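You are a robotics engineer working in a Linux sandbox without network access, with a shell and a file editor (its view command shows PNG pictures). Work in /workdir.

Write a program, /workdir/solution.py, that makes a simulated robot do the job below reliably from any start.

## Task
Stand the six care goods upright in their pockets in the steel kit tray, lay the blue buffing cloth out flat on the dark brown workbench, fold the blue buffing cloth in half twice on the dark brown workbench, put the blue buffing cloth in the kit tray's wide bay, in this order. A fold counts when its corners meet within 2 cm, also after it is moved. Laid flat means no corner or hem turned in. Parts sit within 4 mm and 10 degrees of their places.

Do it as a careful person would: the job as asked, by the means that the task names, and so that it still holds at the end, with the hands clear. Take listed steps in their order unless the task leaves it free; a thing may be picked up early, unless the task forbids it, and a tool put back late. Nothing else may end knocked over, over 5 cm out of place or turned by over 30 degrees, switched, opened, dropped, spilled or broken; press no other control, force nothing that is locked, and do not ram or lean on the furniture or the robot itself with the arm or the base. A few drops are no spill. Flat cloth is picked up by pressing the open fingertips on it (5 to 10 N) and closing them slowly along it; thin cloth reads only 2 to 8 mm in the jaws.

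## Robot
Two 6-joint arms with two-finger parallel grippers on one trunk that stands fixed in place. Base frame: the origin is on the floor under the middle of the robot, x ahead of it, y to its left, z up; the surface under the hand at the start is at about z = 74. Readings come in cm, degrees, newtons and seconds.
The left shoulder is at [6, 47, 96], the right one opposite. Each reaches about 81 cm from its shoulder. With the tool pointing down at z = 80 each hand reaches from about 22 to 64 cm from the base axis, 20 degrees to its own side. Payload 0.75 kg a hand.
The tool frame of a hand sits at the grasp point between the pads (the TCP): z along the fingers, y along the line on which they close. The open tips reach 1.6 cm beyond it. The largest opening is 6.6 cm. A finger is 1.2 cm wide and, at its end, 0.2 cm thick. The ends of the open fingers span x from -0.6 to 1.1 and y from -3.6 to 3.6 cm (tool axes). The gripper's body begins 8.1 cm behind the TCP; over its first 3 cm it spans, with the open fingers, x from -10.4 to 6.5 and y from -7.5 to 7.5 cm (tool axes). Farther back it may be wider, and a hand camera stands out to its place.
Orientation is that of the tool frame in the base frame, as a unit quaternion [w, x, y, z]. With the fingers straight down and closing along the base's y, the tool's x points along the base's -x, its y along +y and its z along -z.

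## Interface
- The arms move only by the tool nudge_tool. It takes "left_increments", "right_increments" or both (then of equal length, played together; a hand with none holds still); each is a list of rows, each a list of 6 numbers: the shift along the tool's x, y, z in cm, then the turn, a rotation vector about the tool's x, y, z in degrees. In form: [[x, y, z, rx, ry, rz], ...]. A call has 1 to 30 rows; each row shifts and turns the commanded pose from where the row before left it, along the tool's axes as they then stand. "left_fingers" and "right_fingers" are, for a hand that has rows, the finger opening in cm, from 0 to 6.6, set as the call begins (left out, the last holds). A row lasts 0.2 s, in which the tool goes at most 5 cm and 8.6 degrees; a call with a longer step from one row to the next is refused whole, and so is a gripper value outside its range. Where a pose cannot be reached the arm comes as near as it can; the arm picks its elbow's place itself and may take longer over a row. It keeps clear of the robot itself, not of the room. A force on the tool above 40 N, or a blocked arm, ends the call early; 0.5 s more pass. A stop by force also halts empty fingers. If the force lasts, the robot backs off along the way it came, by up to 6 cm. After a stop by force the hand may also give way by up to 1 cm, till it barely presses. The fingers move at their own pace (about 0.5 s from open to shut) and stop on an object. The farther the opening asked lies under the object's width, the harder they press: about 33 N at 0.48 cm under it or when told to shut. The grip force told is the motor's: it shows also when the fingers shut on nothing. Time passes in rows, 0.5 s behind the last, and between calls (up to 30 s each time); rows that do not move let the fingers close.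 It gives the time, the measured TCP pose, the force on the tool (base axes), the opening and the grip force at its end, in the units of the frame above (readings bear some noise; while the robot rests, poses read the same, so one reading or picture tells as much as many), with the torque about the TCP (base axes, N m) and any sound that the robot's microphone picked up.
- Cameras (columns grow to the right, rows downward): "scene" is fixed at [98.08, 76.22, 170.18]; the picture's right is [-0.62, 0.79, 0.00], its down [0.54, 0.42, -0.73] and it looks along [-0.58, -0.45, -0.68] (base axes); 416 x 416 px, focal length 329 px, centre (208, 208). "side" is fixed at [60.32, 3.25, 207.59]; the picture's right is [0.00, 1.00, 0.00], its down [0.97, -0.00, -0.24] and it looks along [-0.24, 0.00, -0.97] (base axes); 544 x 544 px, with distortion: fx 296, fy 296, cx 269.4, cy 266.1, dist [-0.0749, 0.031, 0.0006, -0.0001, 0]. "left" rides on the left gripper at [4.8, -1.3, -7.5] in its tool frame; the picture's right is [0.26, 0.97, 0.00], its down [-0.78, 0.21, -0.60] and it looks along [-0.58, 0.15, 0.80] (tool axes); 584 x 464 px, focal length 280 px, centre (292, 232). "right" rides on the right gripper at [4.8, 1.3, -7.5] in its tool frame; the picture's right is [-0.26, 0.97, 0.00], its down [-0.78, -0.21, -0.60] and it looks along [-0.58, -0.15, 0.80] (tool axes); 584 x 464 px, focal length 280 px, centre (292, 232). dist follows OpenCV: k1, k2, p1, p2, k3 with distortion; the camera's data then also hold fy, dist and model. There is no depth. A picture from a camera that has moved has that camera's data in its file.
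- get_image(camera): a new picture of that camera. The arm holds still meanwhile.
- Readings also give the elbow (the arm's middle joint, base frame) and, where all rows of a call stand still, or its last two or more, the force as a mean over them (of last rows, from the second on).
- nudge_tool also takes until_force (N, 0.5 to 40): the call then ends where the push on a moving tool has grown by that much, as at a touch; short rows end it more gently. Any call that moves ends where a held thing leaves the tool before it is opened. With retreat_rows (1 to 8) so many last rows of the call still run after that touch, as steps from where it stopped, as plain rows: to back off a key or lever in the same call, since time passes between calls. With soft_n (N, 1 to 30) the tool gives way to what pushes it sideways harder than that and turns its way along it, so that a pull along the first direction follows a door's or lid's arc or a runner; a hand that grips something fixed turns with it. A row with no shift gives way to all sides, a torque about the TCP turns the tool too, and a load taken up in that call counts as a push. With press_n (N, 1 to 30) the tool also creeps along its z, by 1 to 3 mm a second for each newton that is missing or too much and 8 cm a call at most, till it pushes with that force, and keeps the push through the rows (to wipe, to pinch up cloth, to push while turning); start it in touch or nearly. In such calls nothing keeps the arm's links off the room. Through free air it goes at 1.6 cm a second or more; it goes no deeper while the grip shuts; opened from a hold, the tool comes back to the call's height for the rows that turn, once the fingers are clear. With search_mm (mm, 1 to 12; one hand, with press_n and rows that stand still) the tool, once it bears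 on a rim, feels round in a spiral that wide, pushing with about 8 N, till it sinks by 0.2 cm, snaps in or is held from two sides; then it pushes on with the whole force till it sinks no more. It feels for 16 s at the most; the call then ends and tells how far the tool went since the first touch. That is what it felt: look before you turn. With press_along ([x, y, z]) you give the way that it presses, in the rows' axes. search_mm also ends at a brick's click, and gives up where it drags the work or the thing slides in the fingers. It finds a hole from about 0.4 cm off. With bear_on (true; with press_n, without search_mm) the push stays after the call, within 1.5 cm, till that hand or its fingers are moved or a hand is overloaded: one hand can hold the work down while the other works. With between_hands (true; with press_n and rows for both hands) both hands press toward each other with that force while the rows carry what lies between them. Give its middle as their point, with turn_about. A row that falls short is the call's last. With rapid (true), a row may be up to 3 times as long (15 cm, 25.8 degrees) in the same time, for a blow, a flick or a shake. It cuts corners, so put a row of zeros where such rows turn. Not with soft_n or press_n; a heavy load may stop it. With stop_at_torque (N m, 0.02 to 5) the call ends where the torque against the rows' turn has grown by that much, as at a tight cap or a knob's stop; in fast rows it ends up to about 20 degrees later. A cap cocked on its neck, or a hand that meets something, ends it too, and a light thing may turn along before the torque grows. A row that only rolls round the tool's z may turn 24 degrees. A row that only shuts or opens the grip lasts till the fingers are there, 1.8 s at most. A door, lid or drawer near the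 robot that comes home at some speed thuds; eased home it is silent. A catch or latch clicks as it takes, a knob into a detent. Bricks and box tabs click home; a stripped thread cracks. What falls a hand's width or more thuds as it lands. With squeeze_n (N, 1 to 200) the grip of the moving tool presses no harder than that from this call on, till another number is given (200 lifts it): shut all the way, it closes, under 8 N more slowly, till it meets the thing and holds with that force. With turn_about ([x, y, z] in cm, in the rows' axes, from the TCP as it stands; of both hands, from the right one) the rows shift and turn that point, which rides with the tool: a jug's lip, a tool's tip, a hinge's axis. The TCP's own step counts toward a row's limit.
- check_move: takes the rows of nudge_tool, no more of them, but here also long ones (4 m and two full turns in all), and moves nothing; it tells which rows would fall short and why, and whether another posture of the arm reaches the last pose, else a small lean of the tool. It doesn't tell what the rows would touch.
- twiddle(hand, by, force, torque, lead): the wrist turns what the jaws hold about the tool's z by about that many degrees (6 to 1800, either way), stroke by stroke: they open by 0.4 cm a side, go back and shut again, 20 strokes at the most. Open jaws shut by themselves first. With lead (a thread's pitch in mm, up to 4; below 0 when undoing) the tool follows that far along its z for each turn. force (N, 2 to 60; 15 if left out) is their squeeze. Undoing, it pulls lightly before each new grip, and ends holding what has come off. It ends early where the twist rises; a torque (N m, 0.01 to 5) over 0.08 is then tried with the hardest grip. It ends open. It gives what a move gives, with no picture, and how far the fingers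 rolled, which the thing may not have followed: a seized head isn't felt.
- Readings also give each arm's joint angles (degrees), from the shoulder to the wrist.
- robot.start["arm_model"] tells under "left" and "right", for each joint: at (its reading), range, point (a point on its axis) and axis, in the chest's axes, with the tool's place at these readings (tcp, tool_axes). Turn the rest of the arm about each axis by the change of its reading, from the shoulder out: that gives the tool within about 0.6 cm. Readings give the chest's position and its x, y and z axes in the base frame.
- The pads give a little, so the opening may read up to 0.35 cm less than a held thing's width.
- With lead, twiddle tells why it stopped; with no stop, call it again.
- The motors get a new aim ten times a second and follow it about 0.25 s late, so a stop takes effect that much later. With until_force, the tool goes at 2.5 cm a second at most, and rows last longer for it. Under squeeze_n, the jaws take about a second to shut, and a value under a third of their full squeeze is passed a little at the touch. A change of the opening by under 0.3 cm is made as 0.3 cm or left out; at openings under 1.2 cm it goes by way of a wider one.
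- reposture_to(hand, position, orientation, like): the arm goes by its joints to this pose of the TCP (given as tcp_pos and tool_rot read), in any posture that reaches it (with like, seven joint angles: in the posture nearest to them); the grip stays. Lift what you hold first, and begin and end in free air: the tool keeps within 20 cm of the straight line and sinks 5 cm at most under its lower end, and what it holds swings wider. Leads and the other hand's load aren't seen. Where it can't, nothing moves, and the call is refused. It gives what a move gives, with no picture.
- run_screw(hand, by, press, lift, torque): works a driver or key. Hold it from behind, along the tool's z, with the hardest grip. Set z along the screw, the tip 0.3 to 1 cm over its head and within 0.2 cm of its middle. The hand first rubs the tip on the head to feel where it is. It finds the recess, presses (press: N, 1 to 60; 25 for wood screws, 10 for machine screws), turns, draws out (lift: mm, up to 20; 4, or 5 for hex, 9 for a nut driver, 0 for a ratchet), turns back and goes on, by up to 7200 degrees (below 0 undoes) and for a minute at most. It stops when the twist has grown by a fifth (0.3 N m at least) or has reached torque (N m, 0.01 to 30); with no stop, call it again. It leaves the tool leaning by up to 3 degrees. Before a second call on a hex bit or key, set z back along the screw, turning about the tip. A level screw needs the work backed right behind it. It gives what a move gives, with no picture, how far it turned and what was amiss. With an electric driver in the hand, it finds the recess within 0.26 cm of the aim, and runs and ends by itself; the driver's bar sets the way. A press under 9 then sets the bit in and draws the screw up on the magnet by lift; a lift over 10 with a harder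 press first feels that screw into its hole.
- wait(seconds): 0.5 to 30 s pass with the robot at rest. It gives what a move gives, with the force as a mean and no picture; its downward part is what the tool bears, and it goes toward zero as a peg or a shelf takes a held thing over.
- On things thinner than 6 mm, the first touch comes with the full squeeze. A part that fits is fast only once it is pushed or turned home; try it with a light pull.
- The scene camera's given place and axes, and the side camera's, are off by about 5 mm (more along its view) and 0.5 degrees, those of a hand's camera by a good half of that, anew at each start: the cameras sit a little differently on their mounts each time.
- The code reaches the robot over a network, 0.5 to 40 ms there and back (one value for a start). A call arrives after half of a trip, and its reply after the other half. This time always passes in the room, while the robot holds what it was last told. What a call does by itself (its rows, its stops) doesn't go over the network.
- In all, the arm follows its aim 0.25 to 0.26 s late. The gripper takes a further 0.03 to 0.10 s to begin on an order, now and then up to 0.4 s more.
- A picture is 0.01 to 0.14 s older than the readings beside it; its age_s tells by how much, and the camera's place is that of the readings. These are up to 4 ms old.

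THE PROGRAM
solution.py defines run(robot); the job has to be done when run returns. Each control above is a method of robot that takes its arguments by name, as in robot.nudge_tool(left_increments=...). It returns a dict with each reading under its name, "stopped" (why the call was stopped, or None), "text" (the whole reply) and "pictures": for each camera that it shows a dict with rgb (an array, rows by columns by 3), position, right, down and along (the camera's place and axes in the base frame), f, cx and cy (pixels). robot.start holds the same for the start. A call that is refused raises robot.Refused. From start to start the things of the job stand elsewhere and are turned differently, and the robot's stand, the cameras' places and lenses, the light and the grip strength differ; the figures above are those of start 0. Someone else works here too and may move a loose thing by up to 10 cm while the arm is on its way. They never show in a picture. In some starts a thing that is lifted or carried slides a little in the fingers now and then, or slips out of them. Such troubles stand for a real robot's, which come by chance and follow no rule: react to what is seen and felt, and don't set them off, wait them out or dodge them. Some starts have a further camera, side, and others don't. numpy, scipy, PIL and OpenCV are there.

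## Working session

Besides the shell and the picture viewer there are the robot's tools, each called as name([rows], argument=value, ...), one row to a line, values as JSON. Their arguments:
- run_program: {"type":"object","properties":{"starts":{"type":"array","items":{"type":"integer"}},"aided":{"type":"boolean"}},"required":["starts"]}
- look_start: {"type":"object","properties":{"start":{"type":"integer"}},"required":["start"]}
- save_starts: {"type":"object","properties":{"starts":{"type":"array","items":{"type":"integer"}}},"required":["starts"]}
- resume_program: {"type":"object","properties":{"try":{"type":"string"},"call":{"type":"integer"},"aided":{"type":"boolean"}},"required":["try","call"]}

Start 0 reads:
clock: 0.0
left_tcp_pos: [29.67, 74.54, 106.33]
left_tool_rot: [-0.01, -0.001, 1.0, -0.011]
left_wrist_force: [-0.4, -0.5, -0.4]
left_moment: [0.01, 0.01, 0.0]
left_opening: 6.59
left_gripper_force: 0.0
left_joint angles: [-49.3, 1.8, 0.0, 87.3, -0.1, 92.6, -49.2]
left_elbow: [10.49, 52.19, 125.8]
right_tcp_pos: [33.23, -11.78, 103.01]
right_tool_rot: [-0.007, -0.003, 1.0, -0.009]
right_wrist_force: [-0.2, 0.2, -0.6]
right_moment: [0.0, 0.0, 0.0]
right_opening: 6.59
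right_gripper_force: 0.0
right_joint angles: [52.3, 18.1, 0.0, 71.3, 0.0, 91.9, 51.9]
right_elbow: [15.2, -35.19, 122.72]
chest position: [0.01, 0.01, 96.0]
chest axes: [[1.0, -0.0002, 0.0], [0.0002, 1.0, 0.0], [0.0, 0.0, 1.0]]
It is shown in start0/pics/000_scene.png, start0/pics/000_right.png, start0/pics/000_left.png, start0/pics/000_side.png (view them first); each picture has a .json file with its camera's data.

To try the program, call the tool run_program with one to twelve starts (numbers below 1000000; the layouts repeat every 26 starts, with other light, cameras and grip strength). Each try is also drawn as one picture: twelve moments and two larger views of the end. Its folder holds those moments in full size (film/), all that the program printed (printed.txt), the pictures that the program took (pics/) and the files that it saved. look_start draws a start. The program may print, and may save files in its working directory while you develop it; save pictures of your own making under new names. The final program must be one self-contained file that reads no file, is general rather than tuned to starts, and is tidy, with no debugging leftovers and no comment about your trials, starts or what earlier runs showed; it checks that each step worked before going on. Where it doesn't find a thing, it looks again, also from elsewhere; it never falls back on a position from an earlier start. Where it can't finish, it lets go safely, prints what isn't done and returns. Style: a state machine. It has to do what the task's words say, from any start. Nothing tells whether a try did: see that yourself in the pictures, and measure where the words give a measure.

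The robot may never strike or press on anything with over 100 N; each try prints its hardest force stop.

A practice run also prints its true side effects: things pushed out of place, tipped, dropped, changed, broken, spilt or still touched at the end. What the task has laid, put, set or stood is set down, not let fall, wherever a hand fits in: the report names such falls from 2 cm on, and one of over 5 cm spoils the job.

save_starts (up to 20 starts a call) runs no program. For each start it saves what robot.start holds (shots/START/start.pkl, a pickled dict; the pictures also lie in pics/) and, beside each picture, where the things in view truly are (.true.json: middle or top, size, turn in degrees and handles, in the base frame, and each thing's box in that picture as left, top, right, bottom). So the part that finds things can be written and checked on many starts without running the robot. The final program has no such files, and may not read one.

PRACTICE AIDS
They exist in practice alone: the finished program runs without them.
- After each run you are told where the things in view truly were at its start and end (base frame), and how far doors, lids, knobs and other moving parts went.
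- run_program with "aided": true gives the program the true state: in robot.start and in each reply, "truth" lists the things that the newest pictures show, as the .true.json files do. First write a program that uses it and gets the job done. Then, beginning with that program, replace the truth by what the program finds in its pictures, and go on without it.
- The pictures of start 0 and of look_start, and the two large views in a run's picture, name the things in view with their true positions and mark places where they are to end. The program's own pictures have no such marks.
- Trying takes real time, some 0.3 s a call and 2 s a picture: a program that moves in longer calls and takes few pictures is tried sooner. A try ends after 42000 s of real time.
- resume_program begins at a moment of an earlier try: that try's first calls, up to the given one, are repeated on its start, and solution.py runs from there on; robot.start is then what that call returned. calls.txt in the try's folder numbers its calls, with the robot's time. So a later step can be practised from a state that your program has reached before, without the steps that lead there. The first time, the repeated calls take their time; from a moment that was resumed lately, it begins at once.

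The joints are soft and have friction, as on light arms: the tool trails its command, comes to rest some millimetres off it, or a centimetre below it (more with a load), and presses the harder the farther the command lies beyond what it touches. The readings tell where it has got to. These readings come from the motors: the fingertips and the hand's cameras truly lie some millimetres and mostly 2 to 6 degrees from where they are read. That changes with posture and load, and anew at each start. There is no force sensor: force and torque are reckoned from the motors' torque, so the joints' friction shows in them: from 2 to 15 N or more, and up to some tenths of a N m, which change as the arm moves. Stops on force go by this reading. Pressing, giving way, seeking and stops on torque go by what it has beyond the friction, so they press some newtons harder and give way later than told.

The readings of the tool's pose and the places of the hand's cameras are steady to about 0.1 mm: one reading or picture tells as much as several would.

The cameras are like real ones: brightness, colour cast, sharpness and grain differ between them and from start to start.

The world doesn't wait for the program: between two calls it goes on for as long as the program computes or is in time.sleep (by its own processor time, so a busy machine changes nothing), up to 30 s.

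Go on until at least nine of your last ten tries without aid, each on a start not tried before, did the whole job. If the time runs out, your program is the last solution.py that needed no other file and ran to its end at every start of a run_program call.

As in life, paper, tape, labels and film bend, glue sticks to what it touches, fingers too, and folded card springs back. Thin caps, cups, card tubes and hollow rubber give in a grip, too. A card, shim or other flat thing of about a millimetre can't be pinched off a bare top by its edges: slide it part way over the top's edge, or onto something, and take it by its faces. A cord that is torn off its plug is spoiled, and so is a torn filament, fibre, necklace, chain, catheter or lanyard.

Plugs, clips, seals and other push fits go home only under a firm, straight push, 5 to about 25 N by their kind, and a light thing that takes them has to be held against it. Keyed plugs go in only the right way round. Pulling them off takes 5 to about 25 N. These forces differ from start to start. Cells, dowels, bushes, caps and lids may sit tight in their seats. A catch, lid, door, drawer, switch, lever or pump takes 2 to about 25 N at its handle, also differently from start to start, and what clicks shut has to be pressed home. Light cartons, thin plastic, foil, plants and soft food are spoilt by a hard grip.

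```bash
cd /workdir; ls -laR . | head -60; cat start0/pics/*.json; nproc; free -g; python3 -c "import cv2, scipy, numpy; print(cv2.__version__, scipy.__version__, numpy.__version__)"
```

```text
.:
total 16
drwxr-xr-x  4 agent agent 4096 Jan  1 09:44 .
drwxr-xr-x 22 root  root  4096 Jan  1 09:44 ..
drwxr-xr-x  2 agent agent 4096 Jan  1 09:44 pics
drwxr-xr-x  3 agent agent 4096 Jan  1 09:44 start0

./pics:
total 8
drwxr-xr-x 2 agent agent 4096 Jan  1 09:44 .
drwxr-xr-x 4 agent agent 4096 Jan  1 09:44 ..

./start0:
total 12
drwxr-xr-x 3 agent agent 4096 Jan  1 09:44 .
drwxr-xr-x 4 agent agent 4096 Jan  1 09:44 ..
drwxr-xr-x 2 agent agent 4096 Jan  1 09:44 pics

./start0/pics:
total 1368
drwxr-xr-x 2 agent agent   4096 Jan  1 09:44 .
drwxr-xr-x 3 agent agent   4096 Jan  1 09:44 ..
-rw-r--r-- 1 agent agent    194 Jan  1  1970 000_left.json
-rw-r--r-- 1 agent agent 334155 Jan  1  1970 000_left.png
-rw-r--r-- 1 agent agent    198 Jan  1  1970 000_right.json
-rw-r--r-- 1 agent agent 305462 Jan  1  1970 000_right.png
-rw-r--r-- 1 agent agent    194 Jan  1  1970 000_scene.json
-rw-r--r-- 1 agent agent 279306 Jan  1  1970 000_scene.png
-rw-r--r-- 1 agent agent    269 Jan  1  1970 000_side.json
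-rw-r--r-- 1 agent agent 448871 Jan  1  1970 000_side.png
{"position": [25.0, 73.4, 113.88], "right": [-0.2592, 0.9657, -0.0165], "down": [0.7854, 0.2207, 0.5783], "along": [0.5621, 0.137, -0.8157], "f": 280.1, "cx": 292.0, "cy": 232.0, "age_s": 0.035}{"position": [28.49, -10.29, 110.62], "right": [0.2505, 0.968, -0.0201], "down": [0.7836, -0.1905, 0.5913], "along": [0.5685, -0.1639, -0.8062], "f": 280.1, "cx": 292.0, "cy": 232.0, "age_s": 0.042}{"position": [98.08, 76.22, 170.18], "right": [-0.6154, 0.7882, 0.0], "down": [0.536, 0.4185, -0.7332], "along": [-0.5779, -0.4512, -0.6801], "f": 329.2, "cx": 208.0, "cy": 208.0, "age_s": 0.04}{"position": [60.32, 3.25, 207.59], "right": [0.0023, 1.0, 0.0], "down": [0.9715, -0.0022, -0.2372], "along": [-0.2372, 0.0005, -0.9715], "f": 296.0, "cx": 269.4, "cy": 266.1, "fy": 296.0, "dist": [-0.0749, 0.031, 0.0006, -0.0001, 0], "model": "radial", "age_s": 0.017}2
               total        used        free      shared  buff/cache   available
Mem:               3           0           3           0           0           3
Swap:              0           0           0
4.12.0 1.16.1 2.3.5
```

View /workdir/start0/pics/000_scene.png

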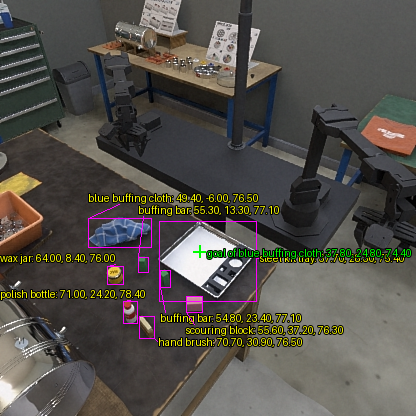

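View /workdir/start0/pics/000_side.png

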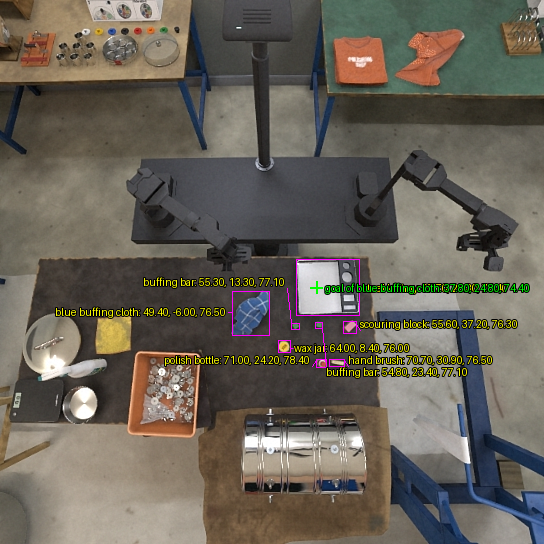

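View /workdir/start0/pics/000_left.png

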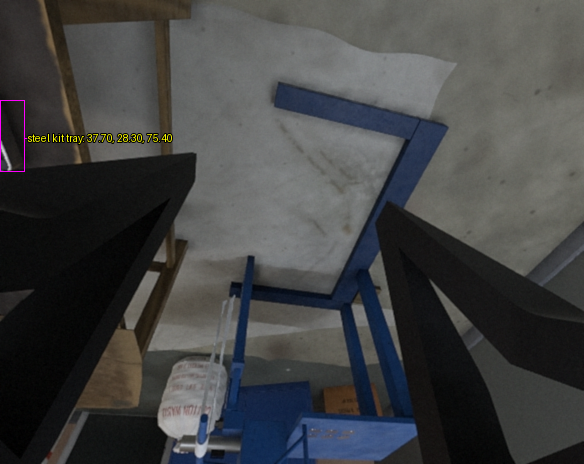

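View /workdir/start0/pics/000_right.png

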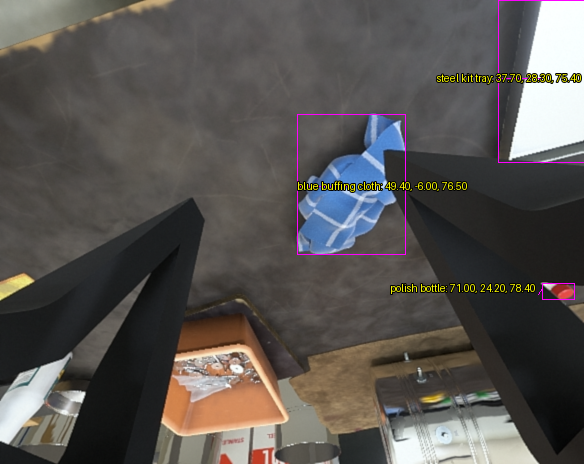

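save_starts(starts=[0,1,2,3,4,5,6,7,8,9,10,11,12,13,14,15,16,17,18,19])

```text
shots/0: start.pkl, pics/000_scene.true.json, pics/000_right.true.json, pics/000_left.true.json, pics/000_side.true.json
shots/1: start.pkl, pics/000_scene.true.json, pics/000_right.true.json, pics/000_left.true.json, pics/000_side.true.json
shots/2: start.pkl, pics/000_scene.true.json, pics/000_right.true.json, pics/000_left.true.json, pics/000_side.true.json
shots/3: start.pkl, pics/000_scene.true.json, pics/000_right.true.json, pics/000_left.true.json, pics/000_side.true.json
shots/4: start.pkl, pics/000_scene.true.json, pics/000_right.true.json, pics/000_left.true.json, pics/000_side.true.json
shots/5: start.pkl, pics/000_scene.true.json, pics/000_right.true.json, pics/000_left.true.json, pics/000_side.true.json
shots/6: start.pkl, pics/000_scene.true.json, pics/000_right.true.json, pics/000_left.true.json, pics/000_side.true.json
shots/7: start.pkl, pics/000_scene.true.json, pics/000_right.true.json, pics/000_left.true.json, pics/000_side.true.json
shots/8: start.pkl, pics/000_scene.true.json, pics/000_right.true.json, pics/000_left.true.json, pics/000_side.true.json
shots/9: start.pkl, pics/000_scene.true.json, pics/000_right.true.json, pics/000_left.true.json, pics/000_side.true.json
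shots/10: start.pkl, pics/000_scene.true.json, pics/000_right.true.json, pics/000_left.true.json, pics/000_side.true.json
shots/11: start.pkl, pics/000_scene.true.json, pics/000_right.true.json, pics/000_left.true.json, pics/000_side.true.json
shots/12: start.pkl, pics/000_scene.true.json, pics/000_right.true.json, pics/000_left.true.json, pics/000_side.true.json
shots/13: start.pkl, pics/000_scene.true.json, pics/000_right.true.json, pics/000_left.true.json, pics/000_side.true.json
shots/14: start.pkl, pics/000_scene.true.json, pics/000_right.true.json, pics/000_left.true.json, pics/000_side.true.json
shots/15: start.pkl, pics/000_scene.true.json, pics/000_right.true.json, pics/000_left.true.json, pics/000_side.true.json
shots/16: start.pkl, pics/000_scene.true.json, pics/000_right.true.json, pics/000_left.true.json, pics/000_side.true.json
shots/17: start.pkl, pics/000_scene.true.json, pics/000_right.true.json, pics/000_left.true.json, pics/000_side.true.json
shots/18: start.pkl, pics/000_scene.true.json, pics/000_right.true.json, pics/000_left.true.json, pics/000_side.true.json
shots/19: start.pkl, pics/000_scene.true.json, pics/000_right.true.json, pics/000_left.true.json, pics/000_side.true.json
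```

save_starts(starts=[20,21,22,23,24,25,26,27,28,29,30,31,32,33,34,35,36,37,38,39])

```text
shots/20: start.pkl, pics/000_scene.true.json, pics/000_right.true.json, pics/000_left.true.json, pics/000_side.true.json
shots/21: start.pkl, pics/000_scene.true.json, pics/000_right.true.json, pics/000_left.true.json, pics/000_side.true.json
shots/22: start.pkl, pics/000_scene.true.json, pics/000_right.true.json, pics/000_left.true.json, pics/000_side.true.json
shots/23: start.pkl, pics/000_scene.true.json, pics/000_right.true.json, pics/000_left.true.json, pics/000_side.true.json
shots/24: start.pkl, pics/000_scene.true.json, pics/000_right.true.json, pics/000_left.true.json, pics/000_side.true.json
shots/25: start.pkl, pics/000_scene.true.json, pics/000_right.true.json, pics/000_left.true.json, pics/000_side.true.json
shots/26: start.pkl, pics/000_scene.true.json, pics/000_right.true.json, pics/000_left.true.json, pics/000_side.true.json
shots/27: start.pkl, pics/000_scene.true.json, pics/000_right.true.json, pics/000_left.true.json, pics/000_side.true.json
shots/28: start.pkl, pics/000_scene.true.json, pics/000_right.true.json, pics/000_left.true.json, pics/000_side.true.json
shots/29: start.pkl, pics/000_scene.true.json, pics/000_right.true.json, pics/000_left.true.json, pics/000_side.true.json
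shots/30: start.pkl, pics/000_scene.true.json, pics/000_right.true.json, pics/000_left.true.json, pics/000_side.true.json
shots/31: start.pkl, pics/000_scene.true.json, pics/000_right.true.json, pics/000_left.true.json, pics/000_side.true.json
shots/32: start.pkl, pics/000_scene.true.json, pics/000_right.true.json, pics/000_left.true.json, pics/000_side.true.json
shots/33: start.pkl, pics/000_scene.true.json, pics/000_right.true.json, pics/000_left.true.json, pics/000_side.true.json
shots/34: start.pkl, pics/000_scene.true.json, pics/000_right.true.json, pics/000_left.true.json, pics/000_side.true.json
shots/35: start.pkl, pics/000_scene.true.json, pics/000_right.true.json, pics/000_left.true.json, pics/000_side.true.json
shots/36: start.pkl, pics/000_scene.true.json, pics/000_right.true.json, pics/000_left.true.json, pics/000_side.true.json
shots/37: start.pkl, pics/000_scene.true.json, pics/000_right.true.json, pics/000_left.true.json, pics/000_side.true.json
shots/38: start.pkl, pics/000_scene.true.json, pics/000_right.true.json, pics/000_left.true.json, pics/000_side.true.json
shots/39: start.pkl, pics/000_scene.true.json, pics/000_right.true.json, pics/000_left.true.json, pics/000_side.true.json
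```

```bash
cd /workdir; ls shots/0 shots/0/pics; cat shots/0/pics/000_side.true.json; echo; python3 -c "
import pickle
s=pickle.load(open('shots/0/start.pkl','rb'))
for k,v in s.items():
    if k=='pictures':
        for c,p in v.items(): print(c,{a:(b if a!='rgb' else b.shape) for a,b in p.items()})
    else: print(k,':',v)
"
```

```text
shots/0:
pics
start.pkl

shots/0/pics:
000_left.json
000_left.png
000_left.true.json
000_right.json
000_right.png
000_right.true.json
000_scene.json
000_scene.png
000_scene.true.json
000_side.json
000_side.png
000_side.true.json
{"time_s": 0.0, "things": [{"name": "steel kit tray", "centre": [37.7, 28.3, 75.4], "size": [26.8, 24.6, 2.8], "yaw": -89.0, "tilt": 0, "foot_top_z": [74.0, 76.8], "box": [296, 259, 359, 315]}, {"name": "polish bottle", "centre": [71.0, 24.2, 78.4], "size": [3.2, 3.2, 8.8], "yaw": 74.0, "tilt": 0, "foot_top_z": [74.0, 82.8], "box": [316, 359, 326, 367]}, {"name": "wax jar", "centre": [64.0, 8.4, 76.0], "size": [4.9, 4.9, 4.0], "yaw": -42.0, "tilt": 0, "foot_top_z": [74.0, 78.0], "box": [278, 340, 290, 352]}, {"name": "buffing bar", "centre": [55.3, 13.3, 77.1], "size": [2.2, 2.2, 6.2], "yaw": 36.0, "tilt": 0, "foot_top_z": [74.0, 80.2], "box": [291, 323, 299, 329]}, {"name": "buffing bar", "centre": [54.8, 23.4, 77.1], "size": [2.2, 2.2, 6.2], "yaw": -102.0, "tilt": 0, "foot_top_z": [74.0, 80.2], "box": [315, 322, 322, 328]}, {"name": "scouring block", "centre": [55.6, 37.2, 76.3], "size": [5.0, 2.8, 4.6], "yaw": 131.0, "tilt": 0, "foot_top_z": [74.0, 78.6], "box": [343, 321, 356, 333]}, {"name": "hand brush", "centre": [70.7, 30.9, 76.5], "size": [5.6, 1.6, 5.0], "yaw": 80.0, "tilt": 0, "foot_top_z": [74.0, 79.0], "box": [329, 359, 344, 366]}, {"name": "blue buffing cloth", "centre": [49.4, -6.0, 76.5], "corners":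 [[58.8, -6.7, 75.4], [40.5, 1.9, 75.6], [39.3, -1.3, 74.1], [58.5, -14.7, 74.1]], "top_z": 80.3, "own_corners": [[50.0, -12.0, 74.1], [58.5, -14.7, 74.1], [51.9, -13.3, 77.6], [42.6, 1.6, 74.1]], "lies_open": 0.17, "box": [232, 291, 269, 335]}, {"name": "dark brown workbench", "top": [60.0, -30.5, 74.0], "size": [158.0, 72.0], "yaw": -90.0}, {"name": "kit tray's wide bay", "top": [37.8, 24.8, 74.4], "size": [19.0, 23.8], "yaw": -89.0}]}
stopped : None
text : clock: 0.0
left_tcp_pos: [29.67, 74.54, 106.33]
left_tool_rot: [-0.01, -0.001, 1.0, -0.011]
left_wrist_force: [-0.4, -0.5, -0.4]
left_moment: [0.01, 0.01, 0.0]
left_opening: 6.59
left_gripper_force: 0.0
left_joint angles: [-49.3, 1.8, 0.0, 87.3, -0.1, 92.6, -49.2]
left_elbow: [10.49, 52.19, 125.8]
right_tcp_pos: [33.23, -11.78, 103.01]
right_tool_rot: [-0.007, -0.003, 1.0, -0.009]
right_wrist_force: [-0.2, 0.2, -0.6]
right_moment: [0.0, 0.0, 0.0]
right_opening: 6.59
right_gripper_force: 0.0
right_joint angles: [52.3, 18.1, 0.0, 71.3, 0.0, 91.9, 51.9]
right_elbow: [15.2, -35.19, 122.72]
chest position: [0.01, 0.01, 96.0]
chest axes: [[1.0, -0.0002, 0.0], [0.0002, 1.0, 0.0], [0.0, 0.0, 1.0]]
clock : 0.0
left_tcp_pos : [29.67, 74.54, 106.33]
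left_tool_rot : [-0.01, -0.001, 1.0, -0.011]
left_wrist_force : [-0.4, -0.5, -0.4]
left_moment : [0.01, 0.01, 0.0]
left_opening : 6.59
left_gripper_force : 0.0
left_joint angles : [-49.3, 1.8, 0.0, 87.3, -0.1, 92.6, -49.2]
left_elbow : [10.49, 52.19, 125.8]
right_tcp_pos : [33.23, -11.78, 103.01]
right_tool_rot : [-0.007, -0.003, 1.0, -0.009]
right_wrist_force : [-0.2, 0.2, -0.6]
right_moment : [0.0, 0.0, 0.0]
right_opening : 6.59
right_gripper_force : 0.0
right_joint angles : [52.3, 18.1, 0.0, 71.3, 0.0, 91.9, 51.9]
right_elbow : [15.2, -35.19, 122.72]
chest position : [0.01, 0.01, 96.0]
chest axes : [[1.0, -0.0002, 0.0], [0.0002, 1.0, 0.0], [0.0, 0.0, 1.0]]
scene {'position': array([ 98.08,  76.22, 170.18]), 'right': array([-0.6154,  0.7882,  0.    ]), 'down': array([ 0.536 ,  0.4185, -0.7332]), 'along': array([-0.5779, -0.4512, -0.6801]), 'f': 329.2, 'cx': 208.0, 'cy': 208.0, 'age_s': 0.04, 'rgb': (416, 416, 3)}
right {'position': array([ 28.49, -10.29, 110.62]), 'right': array([ 0.2505,  0.968 , -0.0201]), 'down': array([ 0.7836, -0.1905,  0.5913]), 'along': array([ 0.5685, -0.1639, -0.8062]), 'f': 280.1, 'cx': 292.0, 'cy': 232.0, 'age_s': 0.042, 'rgb': (464, 584, 3)}
left {'position': array([ 25.  ,  73.4 , 113.88]), 'right': array([-0.2592,  0.9657, -0.0165]), 'down': array([0.7854, 0.2207, 0.5783]), 'along': array([ 0.5621,  0.137 , -0.8157]), 'f': 280.1, 'cx': 292.0, 'cy': 232.0, 'age_s': 0.035, 'rgb': (464, 584, 3)}
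side {'position': array([ 60.32,   3.25, 207.59]), 'right': array([0.0023, 1.    , 0.    ]), 'down': array([ 0.9715, -0.0022, -0.2372]), 'along': array([-2.372e-01,  5.000e-04, -9.715e-01]), 'f': 296.0, 'cx': 269.4, 'cy': 266.1, 'fy': 296.0, 'dist': array([-0.0749,  0.031 ,  0.0006, -0.0001,  0.    ]), 'model': 'radial', 'age_s': 0.017, 'rgb': (544, 544, 3)}
arm_model : {'left': {'at': [-49.31, 1.79, 0.0, 87.28, -0.1, 92.59, -49.21], 'range': [[-175.0, 175.0], [-104.0, 70.0], [0.0, 0.0], [2.0, 178.0], [-175.0, 175.0], [-105.0, 126.0], [-175.0, 175.0]], 'point': [[6.0, 47.0, -4.8], [6.0, 47.0, 0.0], [6.0, 47.0, 0.0], [10.49, 52.22, 29.8], [23.53, 67.39, 30.12], [30.05, 74.97, 30.28], [29.84, 74.75, 19.81]], 'axis': [[0.0, 0.0, -1.0], [-0.7583, 0.6519, 0.0], [0.0, 0.0, 0.0], [-0.7583, 0.6519, 0.0], [-0.6518, -0.7582, -0.0161], [-0.7583, 0.6519, 0.0017], [0.0202, 0.021, 0.9996]], 'slides': [False, False, False, False, False, False, False], 'tcp': [29.65, 74.55, 10.32], 'tool_axes': [[-0.9998, -0.0025, 0.0195], [-0.0029, 0.9998, -0.0209], [-0.0194, -0.021, -0.9996]]}, 'right': {'at': [52.28, 18.1, 0.0, 71.3, 0.02, 91.89, 51.94], 'range': [[-175.0, 175.0], [-104.0, 70.0], [0.0, 0.0], [2.0, 178.0], [-175.0, 175.0], [-105.0, 126.0], [-175.0, 175.0]], 'point': [[6.0, -47.0, -4.81], [6.0, -47.0, 0.0], [6.0, -47.0, 0.0], [15.17, -35.15, 26.67], [27.4, -19.33, 26.88], [33.52, -11.42, 26.98], [33.37, -11.61, 16.51]], 'axis': [[0.0, 0.0, 1.0], [-0.791, 0.6118, 0.0], [0.0, 0.0, 0.0], [-0.791, 0.6118, 0.0], [0.6118, 0.791, 0.0105], [-0.791, 0.6118, 0.0004], [-0.0141, -0.0175, -0.9997]], 'slides': [False, False, False, False, False, False, False], 'tcp': [33.25, -11.77, 7.01], 'tool_axes': [[-0.9999, -0.005, 0.0134], [-0.0053, 0.9998, -0.0175], [-0.0133, -0.0175, -0.9998]]}}
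```

```bash
cd /workdir; cat > /tmp/lay.py <<'E'
import json,pickle,glob,os
for s in range(40):
    st=pickle.load(open(f'shots/{s}/start.pkl','rb'))
    th={}
    for f in sorted(glob.glob(f'shots/{s}/pics/*.true.json')):
        for t in json.load(open(f))['things']:
            th[(t['name'],tuple(t.get('centre',t.get('top'))))]=t
    print('==',s,list(st['pictures']), 'L',st['left_tcp_pos'],'R',st['right_tcp_pos'],'chest',st['chest position'], 'scene',st['pictures']['scene']['position'],st['pictures']['scene']['f'],st['pictures']['scene']['rgb'].shape)
    if s<26:
      out=[]
      for (n,c),t in th.items():
        if 'cloth' in n: out.append(f"cloth {c} open {t['lies_open']}")
        else: out.append(f"{n.split()[-1]} {c} {t['size']} {t['yaw']:.0f}")
      print('   '+'; '.join(out))
E
python3 /tmp/lay.py
```

```text
== 0 ['scene', 'right', 'left', 'side'] L [29.67, 74.54, 106.33] R [33.23, -11.78, 103.01] chest [0.01, 0.01, 96.0] scene [ 98.08  76.22 170.18] 329.2 (416, 416, 3)
   tray (37.7, 28.3, 75.4) [26.8, 24.6, 2.8] -89; bottle (71.0, 24.2, 78.4) [3.2, 3.2, 8.8] 74; jar (64.0, 8.4, 76.0) [4.9, 4.9, 4.0] -42; bar (55.3, 13.3, 77.1) [2.2, 2.2, 6.2] 36; bar (54.8, 23.4, 77.1) [2.2, 2.2, 6.2] -102; block (55.6, 37.2, 76.3) [5.0, 2.8, 4.6] 131; brush (70.7, 30.9, 76.5) [5.6, 1.6, 5.0] 80; cloth (49.4, -6.0, 76.5) open 0.17; workbench (60.0, -30.5, 74.0) [158.0, 72.0] -90; bay (37.8, 24.8, 74.4) [19.0, 23.8] -89
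== 1 ['scene', 'right', 'left', 'side'] L [39.14, 25.94, 104.77] R [33.2, -11.94, 102.41] chest [-0.01, 0.01, 96.03] scene [ 75.95  79.03 144.64] 383.6 (416, 416, 3)
   tray (37.1, 32.0, 75.4) [26.8, 24.6, 2.8] -91; bottle (59.5, 35.2, 78.4) [3.2, 3.2, 8.8] -171; jar (62.9, 8.6, 76.0) [4.9, 4.9, 4.0] -174; bar (72.6, 32.4, 77.1) [2.2, 2.2, 6.2] -46; bar (60.2, 19.6, 77.1) [2.2, 2.2, 6.2] 83; block (75.7, 38.5, 76.3) [5.0, 2.8, 4.6] 22; brush (60.2, 27.6, 76.5) [5.6, 1.6, 5.0] -128; cloth (47.2, -7.3, 76.7) open 0.17; workbench (60.0, -30.5, 74.0) [158.0, 72.0] -90; bay (37.0, 28.5, 74.4) [19.0, 23.8] -91
== 2 ['scene', 'right', 'left', 'side'] L [30.78, 73.51, 102.91] R [26.53, -11.55, 106.46] chest [0.0, -0.01, 96.0] scene [ 90.01 -65.55 169.79] 323.2 (416, 416, 3)
   tray (40.0, 24.1, 75.4) [26.8, 24.6, 2.8] -180; bottle (71.1, 12.6, 78.4) [3.2, 3.2, 8.8] -151; jar (75.2, 35.9, 76.0) [4.9, 4.9, 4.0] -40; bar (67.0, 24.6, 77.1) [2.2, 2.2, 6.2] 143; bar (61.1, 27.5, 77.1) [2.2, 2.2, 6.2] -17; block (60.8, 7.5, 76.3) [5.0, 2.8, 4.6] -93; brush (58.5, -5.5, 76.5) [5.6, 1.6, 5.0] -159; cloth (42.4, -8.3, 76.0) open 0.23; workbench (60.0, -30.5, 74.0) [158.0, 72.0] -90; bay (36.5, 24.1, 74.4) [19.0, 23.8] -180
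== 3 ['scene', 'right', 'left', 'side'] L [30.38, 37.48, 102.11] R [35.01, -0.28, 94.86] chest [-0.01, -0.0, 96.01] scene [ 90.68  66.43 167.85] 377.8 (416, 416, 3)
   tray (41.6, 50.3, 75.4) [26.8, 24.6, 2.8] 177; bottle (72.2, 30.2, 78.4) [3.2, 3.2, 8.8] -132; jar (66.9, 23.3, 76.0) [4.9, 4.9, 4.0] -173; bar (62.7, 61.3, 77.1) [2.2, 2.2, 6.2] 64; bar (54.7, 25.8, 77.1) [2.2, 2.2, 6.2] 13; block (67.2, 43.8, 76.3) [5.0, 2.8, 4.6] -131; brush (61.5, 32.6, 76.5) [5.6, 1.6, 5.0] -6; cloth (41.3, 8.2, 76.2) open 0.21; workbench (60.0, -10.5, 74.0) [158.0, 72.0] -90; bay (38.1, 50.5, 74.4) [19.0, 23.8] 177; washer (70.8, -14.7, 76.0) [2.6, 2.6, 0.2] -90; nut (72.8, -12.5, 76.3) [1.0, 0.8, 1.9] 36
== 4 ['scene', 'right', 'left', 'side'] L [33.61, 70.67, 106.09] R [32.49, -13.94, 104.91] chest [-0.01, -0.01, 95.99] scene [107.84  74.08 159.75] 338.0 (416, 416, 3)
   tray (36.5, 26.9, 75.4) [26.8, 24.6, 2.8] 171; bottle (72.1, 38.9, 78.4) [3.2, 3.2, 8.8] 49; jar (57.9, -3.3, 76.0) [4.9, 4.9, 4.0] -121; bar (63.3, 8.3, 77.1) [2.2, 2.2, 6.2] 146; bar (64.4, 23.3, 77.1) [2.2, 2.2, 6.2] -13; block (63.7, 30.5, 76.3) [5.0, 2.8, 4.6] -6; brush (45.3, -1.0, 76.5) [5.6, 1.6, 5.0] -90; cloth (38.3, -13.0, 76.7) open 0.18; workbench (55.0, -35.5, 74.0) [158.0, 72.0] -90; bay (33.1, 27.4, 74.4) [19.0, 23.8] 171
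== 5 ['scene', 'right', 'left', 'side'] L [36.51, 44.84, 97.65] R [28.57, 2.04, 94.8] chest [-0.01, 0.0, 96.01] scene [122.69 -28.99 161.58] 298.1 (416, 416, 3)
   tray (43.8, 53.0, 75.4) [26.8, 24.6, 2.8] -93; bottle (76.5, 36.4, 78.4) [3.2, 3.2, 8.8] -153; jar (58.7, 26.1, 76.0) [4.9, 4.9, 4.0] -94; bar (69.9, 54.2, 77.1) [2.2, 2.2, 6.2] -132; bar (62.5, 51.3, 77.1) [2.2, 2.2, 6.2] -34; block (77.9, 61.0, 76.3) [5.0, 2.8, 4.6] 30; brush (67.5, 22.7, 76.5) [5.6, 1.6, 5.0] 42; cloth (46.8, 13.0, 76.6) open 0.19; workbench (65.0, -10.5, 74.0) [158.0, 72.0] -90; bay (43.6, 49.5, 74.4) [19.0, 23.8] -93
== 6 ['scene', 'right', 'left', 'side'] L [34.24, 69.94, 107.12] R [31.0, -16.97, 106.02] chest [0.01, 0.0, 96.01] scene [113.84 -85.18 185.64] 440.8 (416, 416, 3)
   tray (32.5, 26.0, 75.4) [26.8, 24.6, 2.8] -88; bottle (59.3, 33.5, 78.4) [3.2, 3.2, 8.8] 20; jar (62.5, 14.6, 76.0) [4.9, 4.9, 4.0] -26; bar (53.2, 23.7, 77.1) [2.2, 2.2, 6.2] 8; bar (68.0, -13.7, 77.1) [2.2, 2.2, 6.2] -146; block (61.7, 4.6, 76.3) [5.0, 2.8, 4.6] -14; brush (47.1, 4.9, 76.5) [5.6, 1.6, 5.0] -51; cloth (33.1, -14.3, 76.7) open 0.16; workbench (55.0, -35.5, 74.0) [158.0, 72.0] -90; bay (32.7, 22.5, 74.4) [19.0, 23.8] -88
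== 7 ['scene', 'right', 'left', 'side'] L [36.11, 21.17, 104.49] R [26.63, -11.26, 107.52] chest [0.0, 0.01, 95.99] scene [113.02  -6.72 165.98] 311.3 (416, 416, 3)
   tray (35.0, 27.9, 75.4) [26.8, 24.6, 2.8] -92; bottle (57.7, 21.4, 78.4) [3.2, 3.2, 8.8] -4; jar (65.7, 22.5, 76.0) [4.9, 4.9, 4.0] -96; bar (58.8, 30.7, 77.1) [2.2, 2.2, 6.2] 55; bar (58.3, 36.2, 77.1) [2.2, 2.2, 6.2] 122; block (53.2, 10.3, 76.3) [5.0, 2.8, 4.6] 162; brush (45.3, 5.1, 76.5) [5.6, 1.6, 5.0] 120; cloth (41.9, -12.7, 76.6) open 0.18; workbench (55.0, -35.5, 74.0) [158.0, 72.0] -90; bay (34.9, 24.4, 74.4) [19.0, 23.8] -92
== 8 ['scene', 'right', 'left', 'side'] L [35.2, 44.56, 98.59] R [28.5, 2.51, 94.74] chest [0.02, 0.01, 96.0] scene [118.7    4.7  168.21] 327.6 (416, 416, 3)
   tray (37.6, 47.5, 75.4) [26.8, 24.6, 2.8] -89; bottle (54.3, 23.2, 78.4) [3.2, 3.2, 8.8] 166; jar (55.6, 37.6, 76.0) [4.9, 4.9, 4.0] 89; bar (53.6, 65.0, 77.1) [2.2, 2.2, 6.2] 12; bar (55.9, 50.7, 77.1) [2.2, 2.2, 6.2] -41; block (70.3, 45.2, 76.3) [5.0, 2.8, 4.6] 179; brush (70.1, 21.1, 76.5) [5.6, 1.6, 5.0] -117; cloth (37.8, 14.9, 76.3) open 0.2; workbench (60.0, -10.5, 74.0) [158.0, 72.0] -90; bay (37.7, 44.0, 74.4) [19.0, 23.8] -89
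== 9 ['scene', 'right', 'left', 'side'] L [46.11, 35.86, 102.3] R [35.0, -3.15, 100.9] chest [0.01, 0.0, 96.01] scene [ 79.96 -84.16 143.41] 315.3 (416, 416, 3)
   tray (37.7, 30.6, 75.4) [26.8, 24.6, 2.8] -90; bottle (58.1, 51.8, 78.4) [3.2, 3.2, 8.8] -51; jar (66.2, 19.2, 76.0) [4.9, 4.9, 4.0] 170; bar (59.6, 37.8, 77.1) [2.2, 2.2, 6.2] -96; bar (75.8, 47.4, 77.1) [2.2, 2.2, 6.2] 123; block (58.9, 43.6, 76.3) [5.0, 2.8, 4.6] 135; brush (54.4, 17.9, 76.5) [5.6, 1.6, 5.0] -58; cloth (44.3, -0.5, 76.3) open 0.21; workbench (60.0, -20.5, 74.0) [158.0, 72.0] -90; bay (37.7, 27.1, 74.4) [19.0, 23.8] -90; nut (88.9, 34.0, 93.5) [1.0, 0.8, 1.9] -90; washer (89.9, 34.0, 93.0) [2.6, 2.6, 0.2] -90
== 10 ['scene', 'right', 'left', 'side'] L [33.7, 70.5, 106.09] R [32.43, -13.89, 100.53] chest [0.0, -0.0, 96.01] scene [ 70.81 101.19 148.84] 491.8 (416, 416, 3)
   tray (33.7, 24.3, 75.4) [26.8, 24.6, 2.8] -86; bottle (62.6, 36.0, 78.4) [3.2, 3.2, 8.8] 123; jar (55.0, 25.8, 76.0) [4.9, 4.9, 4.0] -177; bar (66.9, 20.2, 77.1) [2.2, 2.2, 6.2] -32; bar (51.4, 8.5, 77.1) [2.2, 2.2, 6.2] 94; block (58.1, 12.3, 76.3) [5.0, 2.8, 4.6] -23; brush (56.8, -13.2, 76.5) [5.6, 1.6, 5.0] 113; cloth (36.9, -16.9, 76.0) open 0.21; workbench (55.0, -35.5, 74.0) [158.0, 72.0] -90; bay (33.9, 20.8, 74.4) [19.0, 23.8] -86
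== 11 ['scene', 'right', 'left', 'side'] L [33.73, 70.37, 104.35] R [26.05, -12.61, 107.45] chest [0.01, 0.0, 96.0] scene [1.2379e+02 1.2000e-01 1.7892e+02] 293.1 (416, 416, 3)
   tray (35.2, 26.6, 75.4) [26.8, 24.6, 2.8] 89; bottle (55.7, 31.2, 78.4) [3.2, 3.2, 8.8] -7; jar (73.6, 27.3, 76.0) [4.9, 4.9, 4.0] 126; bar (56.3, 37.1, 77.1) [2.2, 2.2, 6.2] -38; bar (56.0, -4.4, 77.1) [2.2, 2.2, 6.2] 176; block (71.3, 12.1, 76.3) [5.0, 2.8, 4.6] -107; brush (48.9, -3.8, 76.5) [5.6, 1.6, 5.0] 165; cloth (33.3, -7.9, 76.3) open 0.2; workbench (55.0, -35.5, 74.0) [158.0, 72.0] -90; bay (35.3, 30.1, 74.4) [19.0, 23.8] 89
== 12 ['scene', 'right', 'left', 'side'] L [34.7, 32.74, 107.15] R [28.4, 3.5, 94.87] chest [-0.0, 0.01, 96.0] scene [ 44.41 -76.32 155.35] 473.7 (416, 416, 3)
   tray (42.7, 53.8, 75.4) [26.8, 24.6, 2.8] 178; bottle (65.7, 52.1, 78.4) [3.2, 3.2, 8.8] 144; jar (55.4, 26.3, 76.0) [4.9, 4.9, 4.0] -40; bar (60.6, 62.2, 77.1) [2.2, 2.2, 6.2] 110; bar (72.5, 29.5, 77.1) [2.2, 2.2, 6.2] 23; block (58.8, 15.4, 76.3) [5.0, 2.8, 4.6] -26; brush (75.3, 36.9, 76.5) [5.6, 1.6, 5.0] -147; cloth (40.2, 12.0, 76.5) open 0.19; workbench (60.0, -10.5, 74.0) [158.0, 72.0] -90; bay (39.2, 53.9, 74.4) [19.0, 23.8] 178
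== 13 ['scene', 'right', 'left', 'side'] L [34.15, 69.96, 105.61] R [32.41, -13.99, 103.49] chest [0.01, -0.01, 95.98] scene [113.44 -43.45 165.79] 303.7 (416, 416, 3)
   tray (32.7, 28.5, 75.4) [26.8, 24.6, 2.8] -92; bottle (55.2, 26.2, 78.4) [3.2, 3.2, 8.8] 133; jar (46.8, -0.6, 76.0) [4.9, 4.9, 4.0] 168; bar (55.8, 8.3, 77.1) [2.2, 2.2, 6.2] -24; bar (45.4, 11.0, 77.1) [2.2, 2.2, 6.2] -61; block (67.9, 17.0, 76.3) [5.0, 2.8, 4.6] 58; brush (51.4, -8.8, 76.5) [5.6, 1.6, 5.0] 107; cloth (37.3, -17.2, 76.6) open 0.19; workbench (55.0, -35.5, 74.0) [158.0, 72.0] -90; bay (32.6, 25.0, 74.4) [19.0, 23.8] -92
== 14 ['scene', 'right', 'left', 'side'] L [34.26, 69.91, 106.7] R [32.27, -14.47, 104.6] chest [0.02, 0.01, 96.03] scene [113.23  38.4  173.84] 283.8 (416, 416, 3)
   tray (35.7, 24.8, 75.4) [26.8, 24.6, 2.8] 74; bottle (58.4, 37.4, 78.4) [3.2, 3.2, 8.8] -120; jar (60.3, -10.3, 76.0) [4.9, 4.9, 4.0] 78; bar (57.3, 19.9, 77.1) [2.2, 2.2, 6.2] 53; bar (56.9, 8.4, 77.1) [2.2, 2.2, 6.2] -100; block (64.3, 27.8, 76.3) [5.0, 2.8, 4.6] -43; brush (63.9, 16.5, 76.5) [5.6, 1.6, 5.0] -39; cloth (39.0, -15.8, 76.4) open 0.2; workbench (55.0, -35.5, 74.0) [158.0, 72.0] -90; bay (36.7, 28.2, 74.4) [19.0, 23.8] 74
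== 15 ['scene', 'right', 'left', 'side'] L [33.03, 47.19, 98.93] R [28.53, 2.53, 97.73] chest [-0.01, 0.0, 95.99] scene [120.92  45.97 155.69] 370.0 (416, 416, 3)
   tray (37.5, 45.7, 75.4) [26.8, 24.6, 2.8] -100; bottle (56.2, 37.0, 78.4) [3.2, 3.2, 8.8] -89; jar (56.8, 50.9, 76.0) [4.9, 4.9, 4.0] -13; bar (52.1, 65.1, 77.1) [2.2, 2.2, 6.2] 89; bar (70.7, 49.6, 77.1) [2.2, 2.2, 6.2] -101; block (66.9, 33.3, 76.3) [5.0, 2.8, 4.6] -114; brush (69.6, 19.5, 76.5) [5.6, 1.6, 5.0] 134; cloth (42.7, 9.1, 76.2) open 0.23; workbench (60.0, -10.5, 74.0) [158.0, 72.0] -90; bay (36.9, 42.2, 74.4) [19.0, 23.8] -100
== 16 ['scene', 'right', 'left', 'side'] L [33.29, 11.79, 100.63] R [35.23, -22.33, 99.95] chest [0.01, 0.01, 96.02] scene [ 87.57  60.79 155.24] 430.9 (416, 416, 3)
   tray (34.8, 27.7, 75.4) [26.8, 24.6, 2.8] -94; bottle (60.8, 35.6, 78.4) [3.2, 3.2, 8.8] 33; jar (56.3, -10.8, 76.0) [4.9, 4.9, 4.0] -121; bar (72.9, 17.8, 77.1) [2.2, 2.2, 6.2] -3; bar (54.7, -3.9, 77.1) [2.2, 2.2, 6.2] -138; block (55.8, 27.9, 76.3) [5.0, 2.8, 4.6] -172; brush (53.1, 3.6, 76.5) [5.6, 1.6, 5.0] -171; cloth (32.7, -15.0, 76.1) open 0.18; workbench (55.0, -35.5, 74.0) [158.0, 72.0] -90; bay (34.5, 24.2, 74.4) [19.0, 23.8] -94; washer (65.8, -39.7, 76.0) [2.6, 2.6, 0.2] -90; washer (68.0, -41.3, 76.8) [2.6, 2.6, 0.2] -90
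== 17 ['scene', 'right', 'left', 'side'] L [32.12, 72.1, 103.49] R [27.65, -8.49, 106.76] chest [0.0, 0.0, 96.02] scene [110.18 -53.63 168.2 ] 313.2 (416, 416, 3)
   tray (36.3, 13.6, 75.4) [26.8, 24.6, 2.8] 91; bottle (52.7, 4.3, 78.4) [3.2, 3.2, 8.8] -15; jar (46.5, 38.6, 76.0) [4.9, 4.9, 4.0] -60; bar (60.6, 36.2, 77.1) [2.2, 2.2, 6.2] 92; bar (54.4, 20.6, 77.1) [2.2, 2.2, 6.2] -13; block (60.2, 11.5, 76.3) [5.0, 2.8, 4.6] -58; brush (68.1, 30.4, 76.5) [5.6, 1.6, 5.0] -132; cloth (41.8, -18.1, 76.7) open 0.19; workbench (55.0, -35.5, 74.0) [158.0, 72.0] -90; bay (36.3, 17.1, 74.4) [19.0, 23.8] 91
== 18 ['scene', 'right', 'left', 'side'] L [19.97, 79.98, 102.19] R [28.7, 0.42, 94.95] chest [-0.0, 0.01, 95.98] scene [ 99.31 -47.24 168.92] 309.5 (416, 416, 3)
   tray (40.3, 40.8, 75.4) [26.8, 24.6, 2.8] -86; bottle (59.4, 44.7, 78.4) [3.2, 3.2, 8.8] -26; jar (68.7, 23.3, 76.0) [4.9, 4.9, 4.0] -82; bar (68.2, 62.6, 77.1) [2.2, 2.2, 6.2] 155; bar (65.2, 57.6, 77.1) [2.2, 2.2, 6.2] -5; block (72.7, 46.2, 76.3) [5.0, 2.8, 4.6] -35; brush (61.1, 25.0, 76.5) [5.6, 1.6, 5.0] 36; cloth (38.7, 10.0, 76.5) open 0.18; workbench (60.0, -10.5, 74.0) [158.0, 72.0] -90; bay (40.5, 37.3, 74.4) [19.0, 23.8] -86
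== 19 ['scene', 'right', 'left', 'side'] L [32.16, 40.32, 100.66] R [28.49, 3.02, 98.15] chest [0.0, 0.01, 95.99] scene [ 98.8  -35.44 173.7 ] 313.8 (416, 416, 3)
   tray (40.2, 51.8, 75.4) [26.8, 24.6, 2.8] -93; bottle (73.3, 45.3, 78.4) [3.2, 3.2, 8.8] -44; jar (72.1, 26.5, 76.0) [4.9, 4.9, 4.0] -77; bar (66.7, 35.7, 77.1) [2.2, 2.2, 6.2] 160; bar (64.7, 47.3, 77.1) [2.2, 2.2, 6.2] -65; block (51.5, 22.5, 76.3) [5.0, 2.8, 4.6] 120; brush (60.3, 36.0, 76.5) [5.6, 1.6, 5.0] 122; cloth (42.1, 9.2, 76.1) open 0.19; workbench (60.0, -10.5, 74.0) [158.0, 72.0] -90; bay (40.0, 48.3, 74.4) [19.0, 23.8] -93
== 20 ['scene', 'right', 'left', 'side'] L [36.24, 27.45, 106.17] R [33.44, -11.27, 102.7] chest [-0.01, -0.01, 96.0] scene [ 64.99  70.8  161.65] 344.9 (416, 416, 3)
   tray (38.0, 33.4, 75.4) [26.8, 24.6, 2.8] -90; bottle (55.5, 28.5, 78.4) [3.2, 3.2, 8.8] 39; jar (64.7, 12.3, 76.0) [4.9, 4.9, 4.0] 86; bar (73.6, 42.4, 77.1) [2.2, 2.2, 6.2] 46; bar (73.8, 32.1, 77.1) [2.2, 2.2, 6.2] 169; block (74.5, 19.5, 76.3) [5.0, 2.8, 4.6] 27; brush (58.5, 37.3, 76.5) [5.6, 1.6, 5.0] -103; cloth (40.9, -12.1, 76.5) open 0.19; workbench (60.0, -30.5, 74.0) [158.0, 72.0] -90; bay (37.9, 29.9, 74.4) [19.0, 23.8] -90
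== 21 ['scene', 'right', 'left', 'side'] L [19.35, 80.23, 99.12] R [28.4, 3.59, 96.91] chest [-0.01, 0.01, 96.0] scene [ 82.08 -43.31 179.34] 335.8 (416, 416, 3)
   tray (37.5, 46.2, 75.4) [26.8, 24.6, 2.8] -92; bottle (61.9, 47.3, 78.4) [3.2, 3.2, 8.8] 8; jar (65.0, 13.9, 76.0) [4.9, 4.9, 4.0] 49; bar (65.7, 57.1, 77.1) [2.2, 2.2, 6.2] -88; bar (61.3, 34.3, 77.1) [2.2, 2.2, 6.2] -149; block (72.9, 28.0, 76.3) [5.0, 2.8, 4.6] -80; brush (68.6, 50.0, 76.5) [5.6, 1.6, 5.0] 94; cloth (40.8, 15.5, 76.4) open 0.18; workbench (60.0, -10.5, 74.0) [158.0, 72.0] -90; bay (37.4, 42.7, 74.4) [19.0, 23.8] -92
== 22 ['scene', 'right', 'left', 'side'] L [26.87, 10.9, 106.88] R [31.17, -16.73, 107.02] chest [-0.0, 0.0, 96.01] scene [117.21  -0.4  159.39] 341.1 (416, 416, 3)
   tray (32.8, 28.1, 75.4) [26.8, 24.6, 2.8] -94; bottle (67.9, 9.9, 78.4) [3.2, 3.2, 8.8] -31; jar (48.7, 7.5, 76.0) [4.9, 4.9, 4.0] 82; bar (54.1, 34.4, 77.1) [2.2, 2.2, 6.2] -131; bar (65.9, 29.1, 77.1) [2.2, 2.2, 6.2] 166; block (66.4, -3.2, 76.3) [5.0, 2.8, 4.6] 176; brush (48.1, -1.2, 76.5) [5.6, 1.6, 5.0] 160; cloth (36.6, -18.8, 76.4) open 0.18; workbench (55.0, -35.5, 74.0) [158.0, 72.0] -90; bay (32.5, 24.6, 74.4) [19.0, 23.8] -94
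== 23 ['scene', 'right', 'left', 'side'] L [35.95, 45.17, 98.03] R [35.03, -0.89, 94.91] chest [-0.01, 0.0, 95.99] scene [ 75.41 -69.04 154.73] 342.9 (416, 416, 3)
   tray (39.5, 43.4, 75.4) [26.8, 24.6, 2.8] -89; bottle (71.1, 54.0, 78.4) [3.2, 3.2, 8.8] -175; jar (57.4, 20.2, 76.0) [4.9, 4.9, 4.0] -75; bar (71.6, 41.8, 77.1) [2.2, 2.2, 6.2] -151; bar (65.7, 39.9, 77.1) [2.2, 2.2, 6.2] -127; block (61.3, 50.2, 76.3) [5.0, 2.8, 4.6] -79; brush (59.0, 33.4, 76.5) [5.6, 1.6, 5.0] 108; cloth (38.1, 10.7, 77.1) open 0.17; workbench (60.0, -10.5, 74.0) [158.0, 72.0] -90; bay (39.5, 39.9, 74.4) [19.0, 23.8] -89; washer (70.8, -14.7, 76.0) [2.6, 2.6, 0.2] -90; nut (72.8, -12.5, 76.3) [1.0, 0.8, 1.9] 36; washer (73.0, -16.3, 76.8) [2.6, 2.6, 0.2] -90; nut (74.6, -11.7, 76.4) [1.0, 0.8, 1.9] -83; rivet (74.0, -10.1, 76.3) [0.8, 0.7, 4.0] -117
== 24 ['scene', 'right', 'left', 'side'] L [35.83, 67.61, 102.55] R [35.63, -21.77, 99.16] chest [0.0, 0.0, 96.0] scene [105.12  66.36 163.32] 346.2 (416, 416, 3)
   tray (32.7, 21.2, 75.4) [26.8, 24.6, 2.8] 94; bottle (65.9, 4.4, 78.4) [3.2, 3.2, 8.8] 145; jar (55.1, 22.5, 76.0) [4.9, 4.9, 4.0] 0; bar (65.5, 19.4, 77.1) [2.2, 2.2, 6.2] -86; bar (50.4, 12.0, 77.1) [2.2, 2.2, 6.2] 24; block (61.9, -16.1, 76.3) [5.0, 2.8, 4.6] 90; brush (52.9, -13.1, 76.5) [5.6, 1.6, 5.0] -100; cloth (40.1, -21.0, 76.4) open 0.2; workbench (50.0, -40.5, 74.0) [158.0, 72.0] -90; bay (32.4, 24.6, 74.4) [19.0, 23.8] 94; washer (60.8, -44.7, 76.0) [2.6, 2.6, 0.2] -90; washer (63.0, -46.3, 76.8) [2.6, 2.6, 0.2] -90; washer (65.7, -43.0, 76.0) [3.2, 3.2, 0.2] 131; washer (62.2, -49.5, 76.6) [3.2, 3.2, 0.2] -88
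== 25 ['scene', 'right', 'left', 'side'] L [32.56, 71.69, 103.33] R [26.26, -12.09, 107.96] chest [-0.0, 0.01, 96.0] scene [115.45   9.55 182.33] 281.9 (416, 416, 3)
   tray (34.7, 22.7, 75.4) [26.8, 24.6, 2.8] 7; bottle (60.3, 30.9, 78.4) [3.2, 3.2, 8.8] -120; jar (68.3, 18.9, 76.0) [4.9, 4.9, 4.0] -131; bar (53.6, 11.7, 77.1) [2.2, 2.2, 6.2] -33; bar (72.9, 32.5, 77.1) [2.2, 2.2, 6.2] -168; block (59.7, 18.5, 76.3) [5.0, 2.8, 4.6] -37; brush (56.9, -1.3, 76.5) [5.6, 1.6, 5.0] 159; cloth (38.0, -12.9, 76.8) open 0.17; workbench (55.0, -35.5, 74.0) [158.0, 72.0] -90; bay (38.2, 23.1, 74.4) [19.0, 23.8] 7
== 26 ['scene', 'right', 'left', 'side'] L [39.66, 25.99, 100.91] R [33.25, -11.71, 103.6] chest [0.0, 0.01, 96.0] scene [ 73.86  68.51 151.91] 380.6 (416, 416, 3)
== 27 ['scene', 'right', 'left', 'side'] L [39.96, 28.06, 102.26] R [34.06, -8.94, 100.81] chest [-0.01, -0.0, 96.0] scene [ 86.85 -53.76 176.33] 303.2 (416, 416, 3)
== 28 ['scene', 'right', 'left', 'side'] L [30.8, 73.51, 103.22] R [27.33, -9.45, 105.62] chest [0.01, 0.04, 96.02] scene [ 43.1  -85.52 160.67] 457.0 (416, 416, 3)
== 29 ['scene', 'right', 'left', 'side'] L [34.7, 34.79, 97.93] R [35.02, 0.24, 94.87] chest [0.01, -0.0, 96.0] scene [ 89.53 -61.6  155.89] 336.3 (416, 416, 3)
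== 30 ['scene', 'right', 'left', 'side'] L [33.43, 70.53, 98.44] R [31.65, -15.71, 102.62] chest [0.01, -0.01, 95.99] scene [ 62.94  71.95 185.8 ] 396.8 (416, 416, 3)
== 31 ['scene', 'right', 'left', 'side'] L [19.17, 80.32, 101.22] R [28.53, 2.69, 94.8] chest [0.01, -0.01, 95.99] scene [ 94.87 -68.94 152.81] 325.6 (416, 416, 3)
== 32 ['scene', 'right', 'left', 'side'] L [33.48, 11.46, 103.49] R [35.41, -22.17, 103.75] chest [-0.01, 0.0, 96.01] scene [ 92.64 -53.19 166.71] 321.8 (416, 416, 3)
== 33 ['scene', 'right', 'left', 'side'] L [30.7, 73.39, 97.48] R [32.92, -12.75, 100.52] chest [0.0, -0.01, 96.01] scene [-20.51  45.82 186.04] 281.2 (416, 416, 3)
== 34 ['scene', 'right', 'left', 'side'] L [36.02, 39.21, 104.32] R [28.38, 3.5, 94.76] chest [0.0, -0.01, 95.99] scene [123.43 -31.34 150.24] 321.2 (416, 416, 3)
== 35 ['scene', 'right', 'left', 'side'] L [25.41, 77.45, 97.8] R [34.99, -2.77, 97.47] chest [-0.01, -0.02, 96.0] scene [-19.37  50.27 179.92] 316.8 (416, 416, 3)
== 36 ['scene', 'right', 'left', 'side'] L [33.74, 10.66, 102.65] R [36.82, -19.51, 97.13] chest [0.01, 0.0, 95.99] scene [113.9  -53.65 145.1 ] 309.6 (416, 416, 3)
== 37 ['scene', 'right', 'left', 'side'] L [41.44, 76.98, 98.78] R [31.53, -16.0, 104.54] chest [-0.01, 0.01, 95.99] scene [100.47  60.84 185.06] 463.3 (416, 416, 3)
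== 38 ['scene', 'right', 'left', 'side'] L [42.56, 41.76, 102.26] R [35.07, 0.58, 94.87] chest [-0.02, 0.0, 96.01] scene [ 92.    84.38 206.01] 480.3 (416, 416, 3)
== 39 ['scene', 'right', 'left', 'side'] L [34.09, 69.91, 103.24] R [39.14, -22.08, 101.24] chest [-0.01, -0.01, 95.99] scene [126.5  -56.   198.09] 404.4 (416, 416, 3)
```

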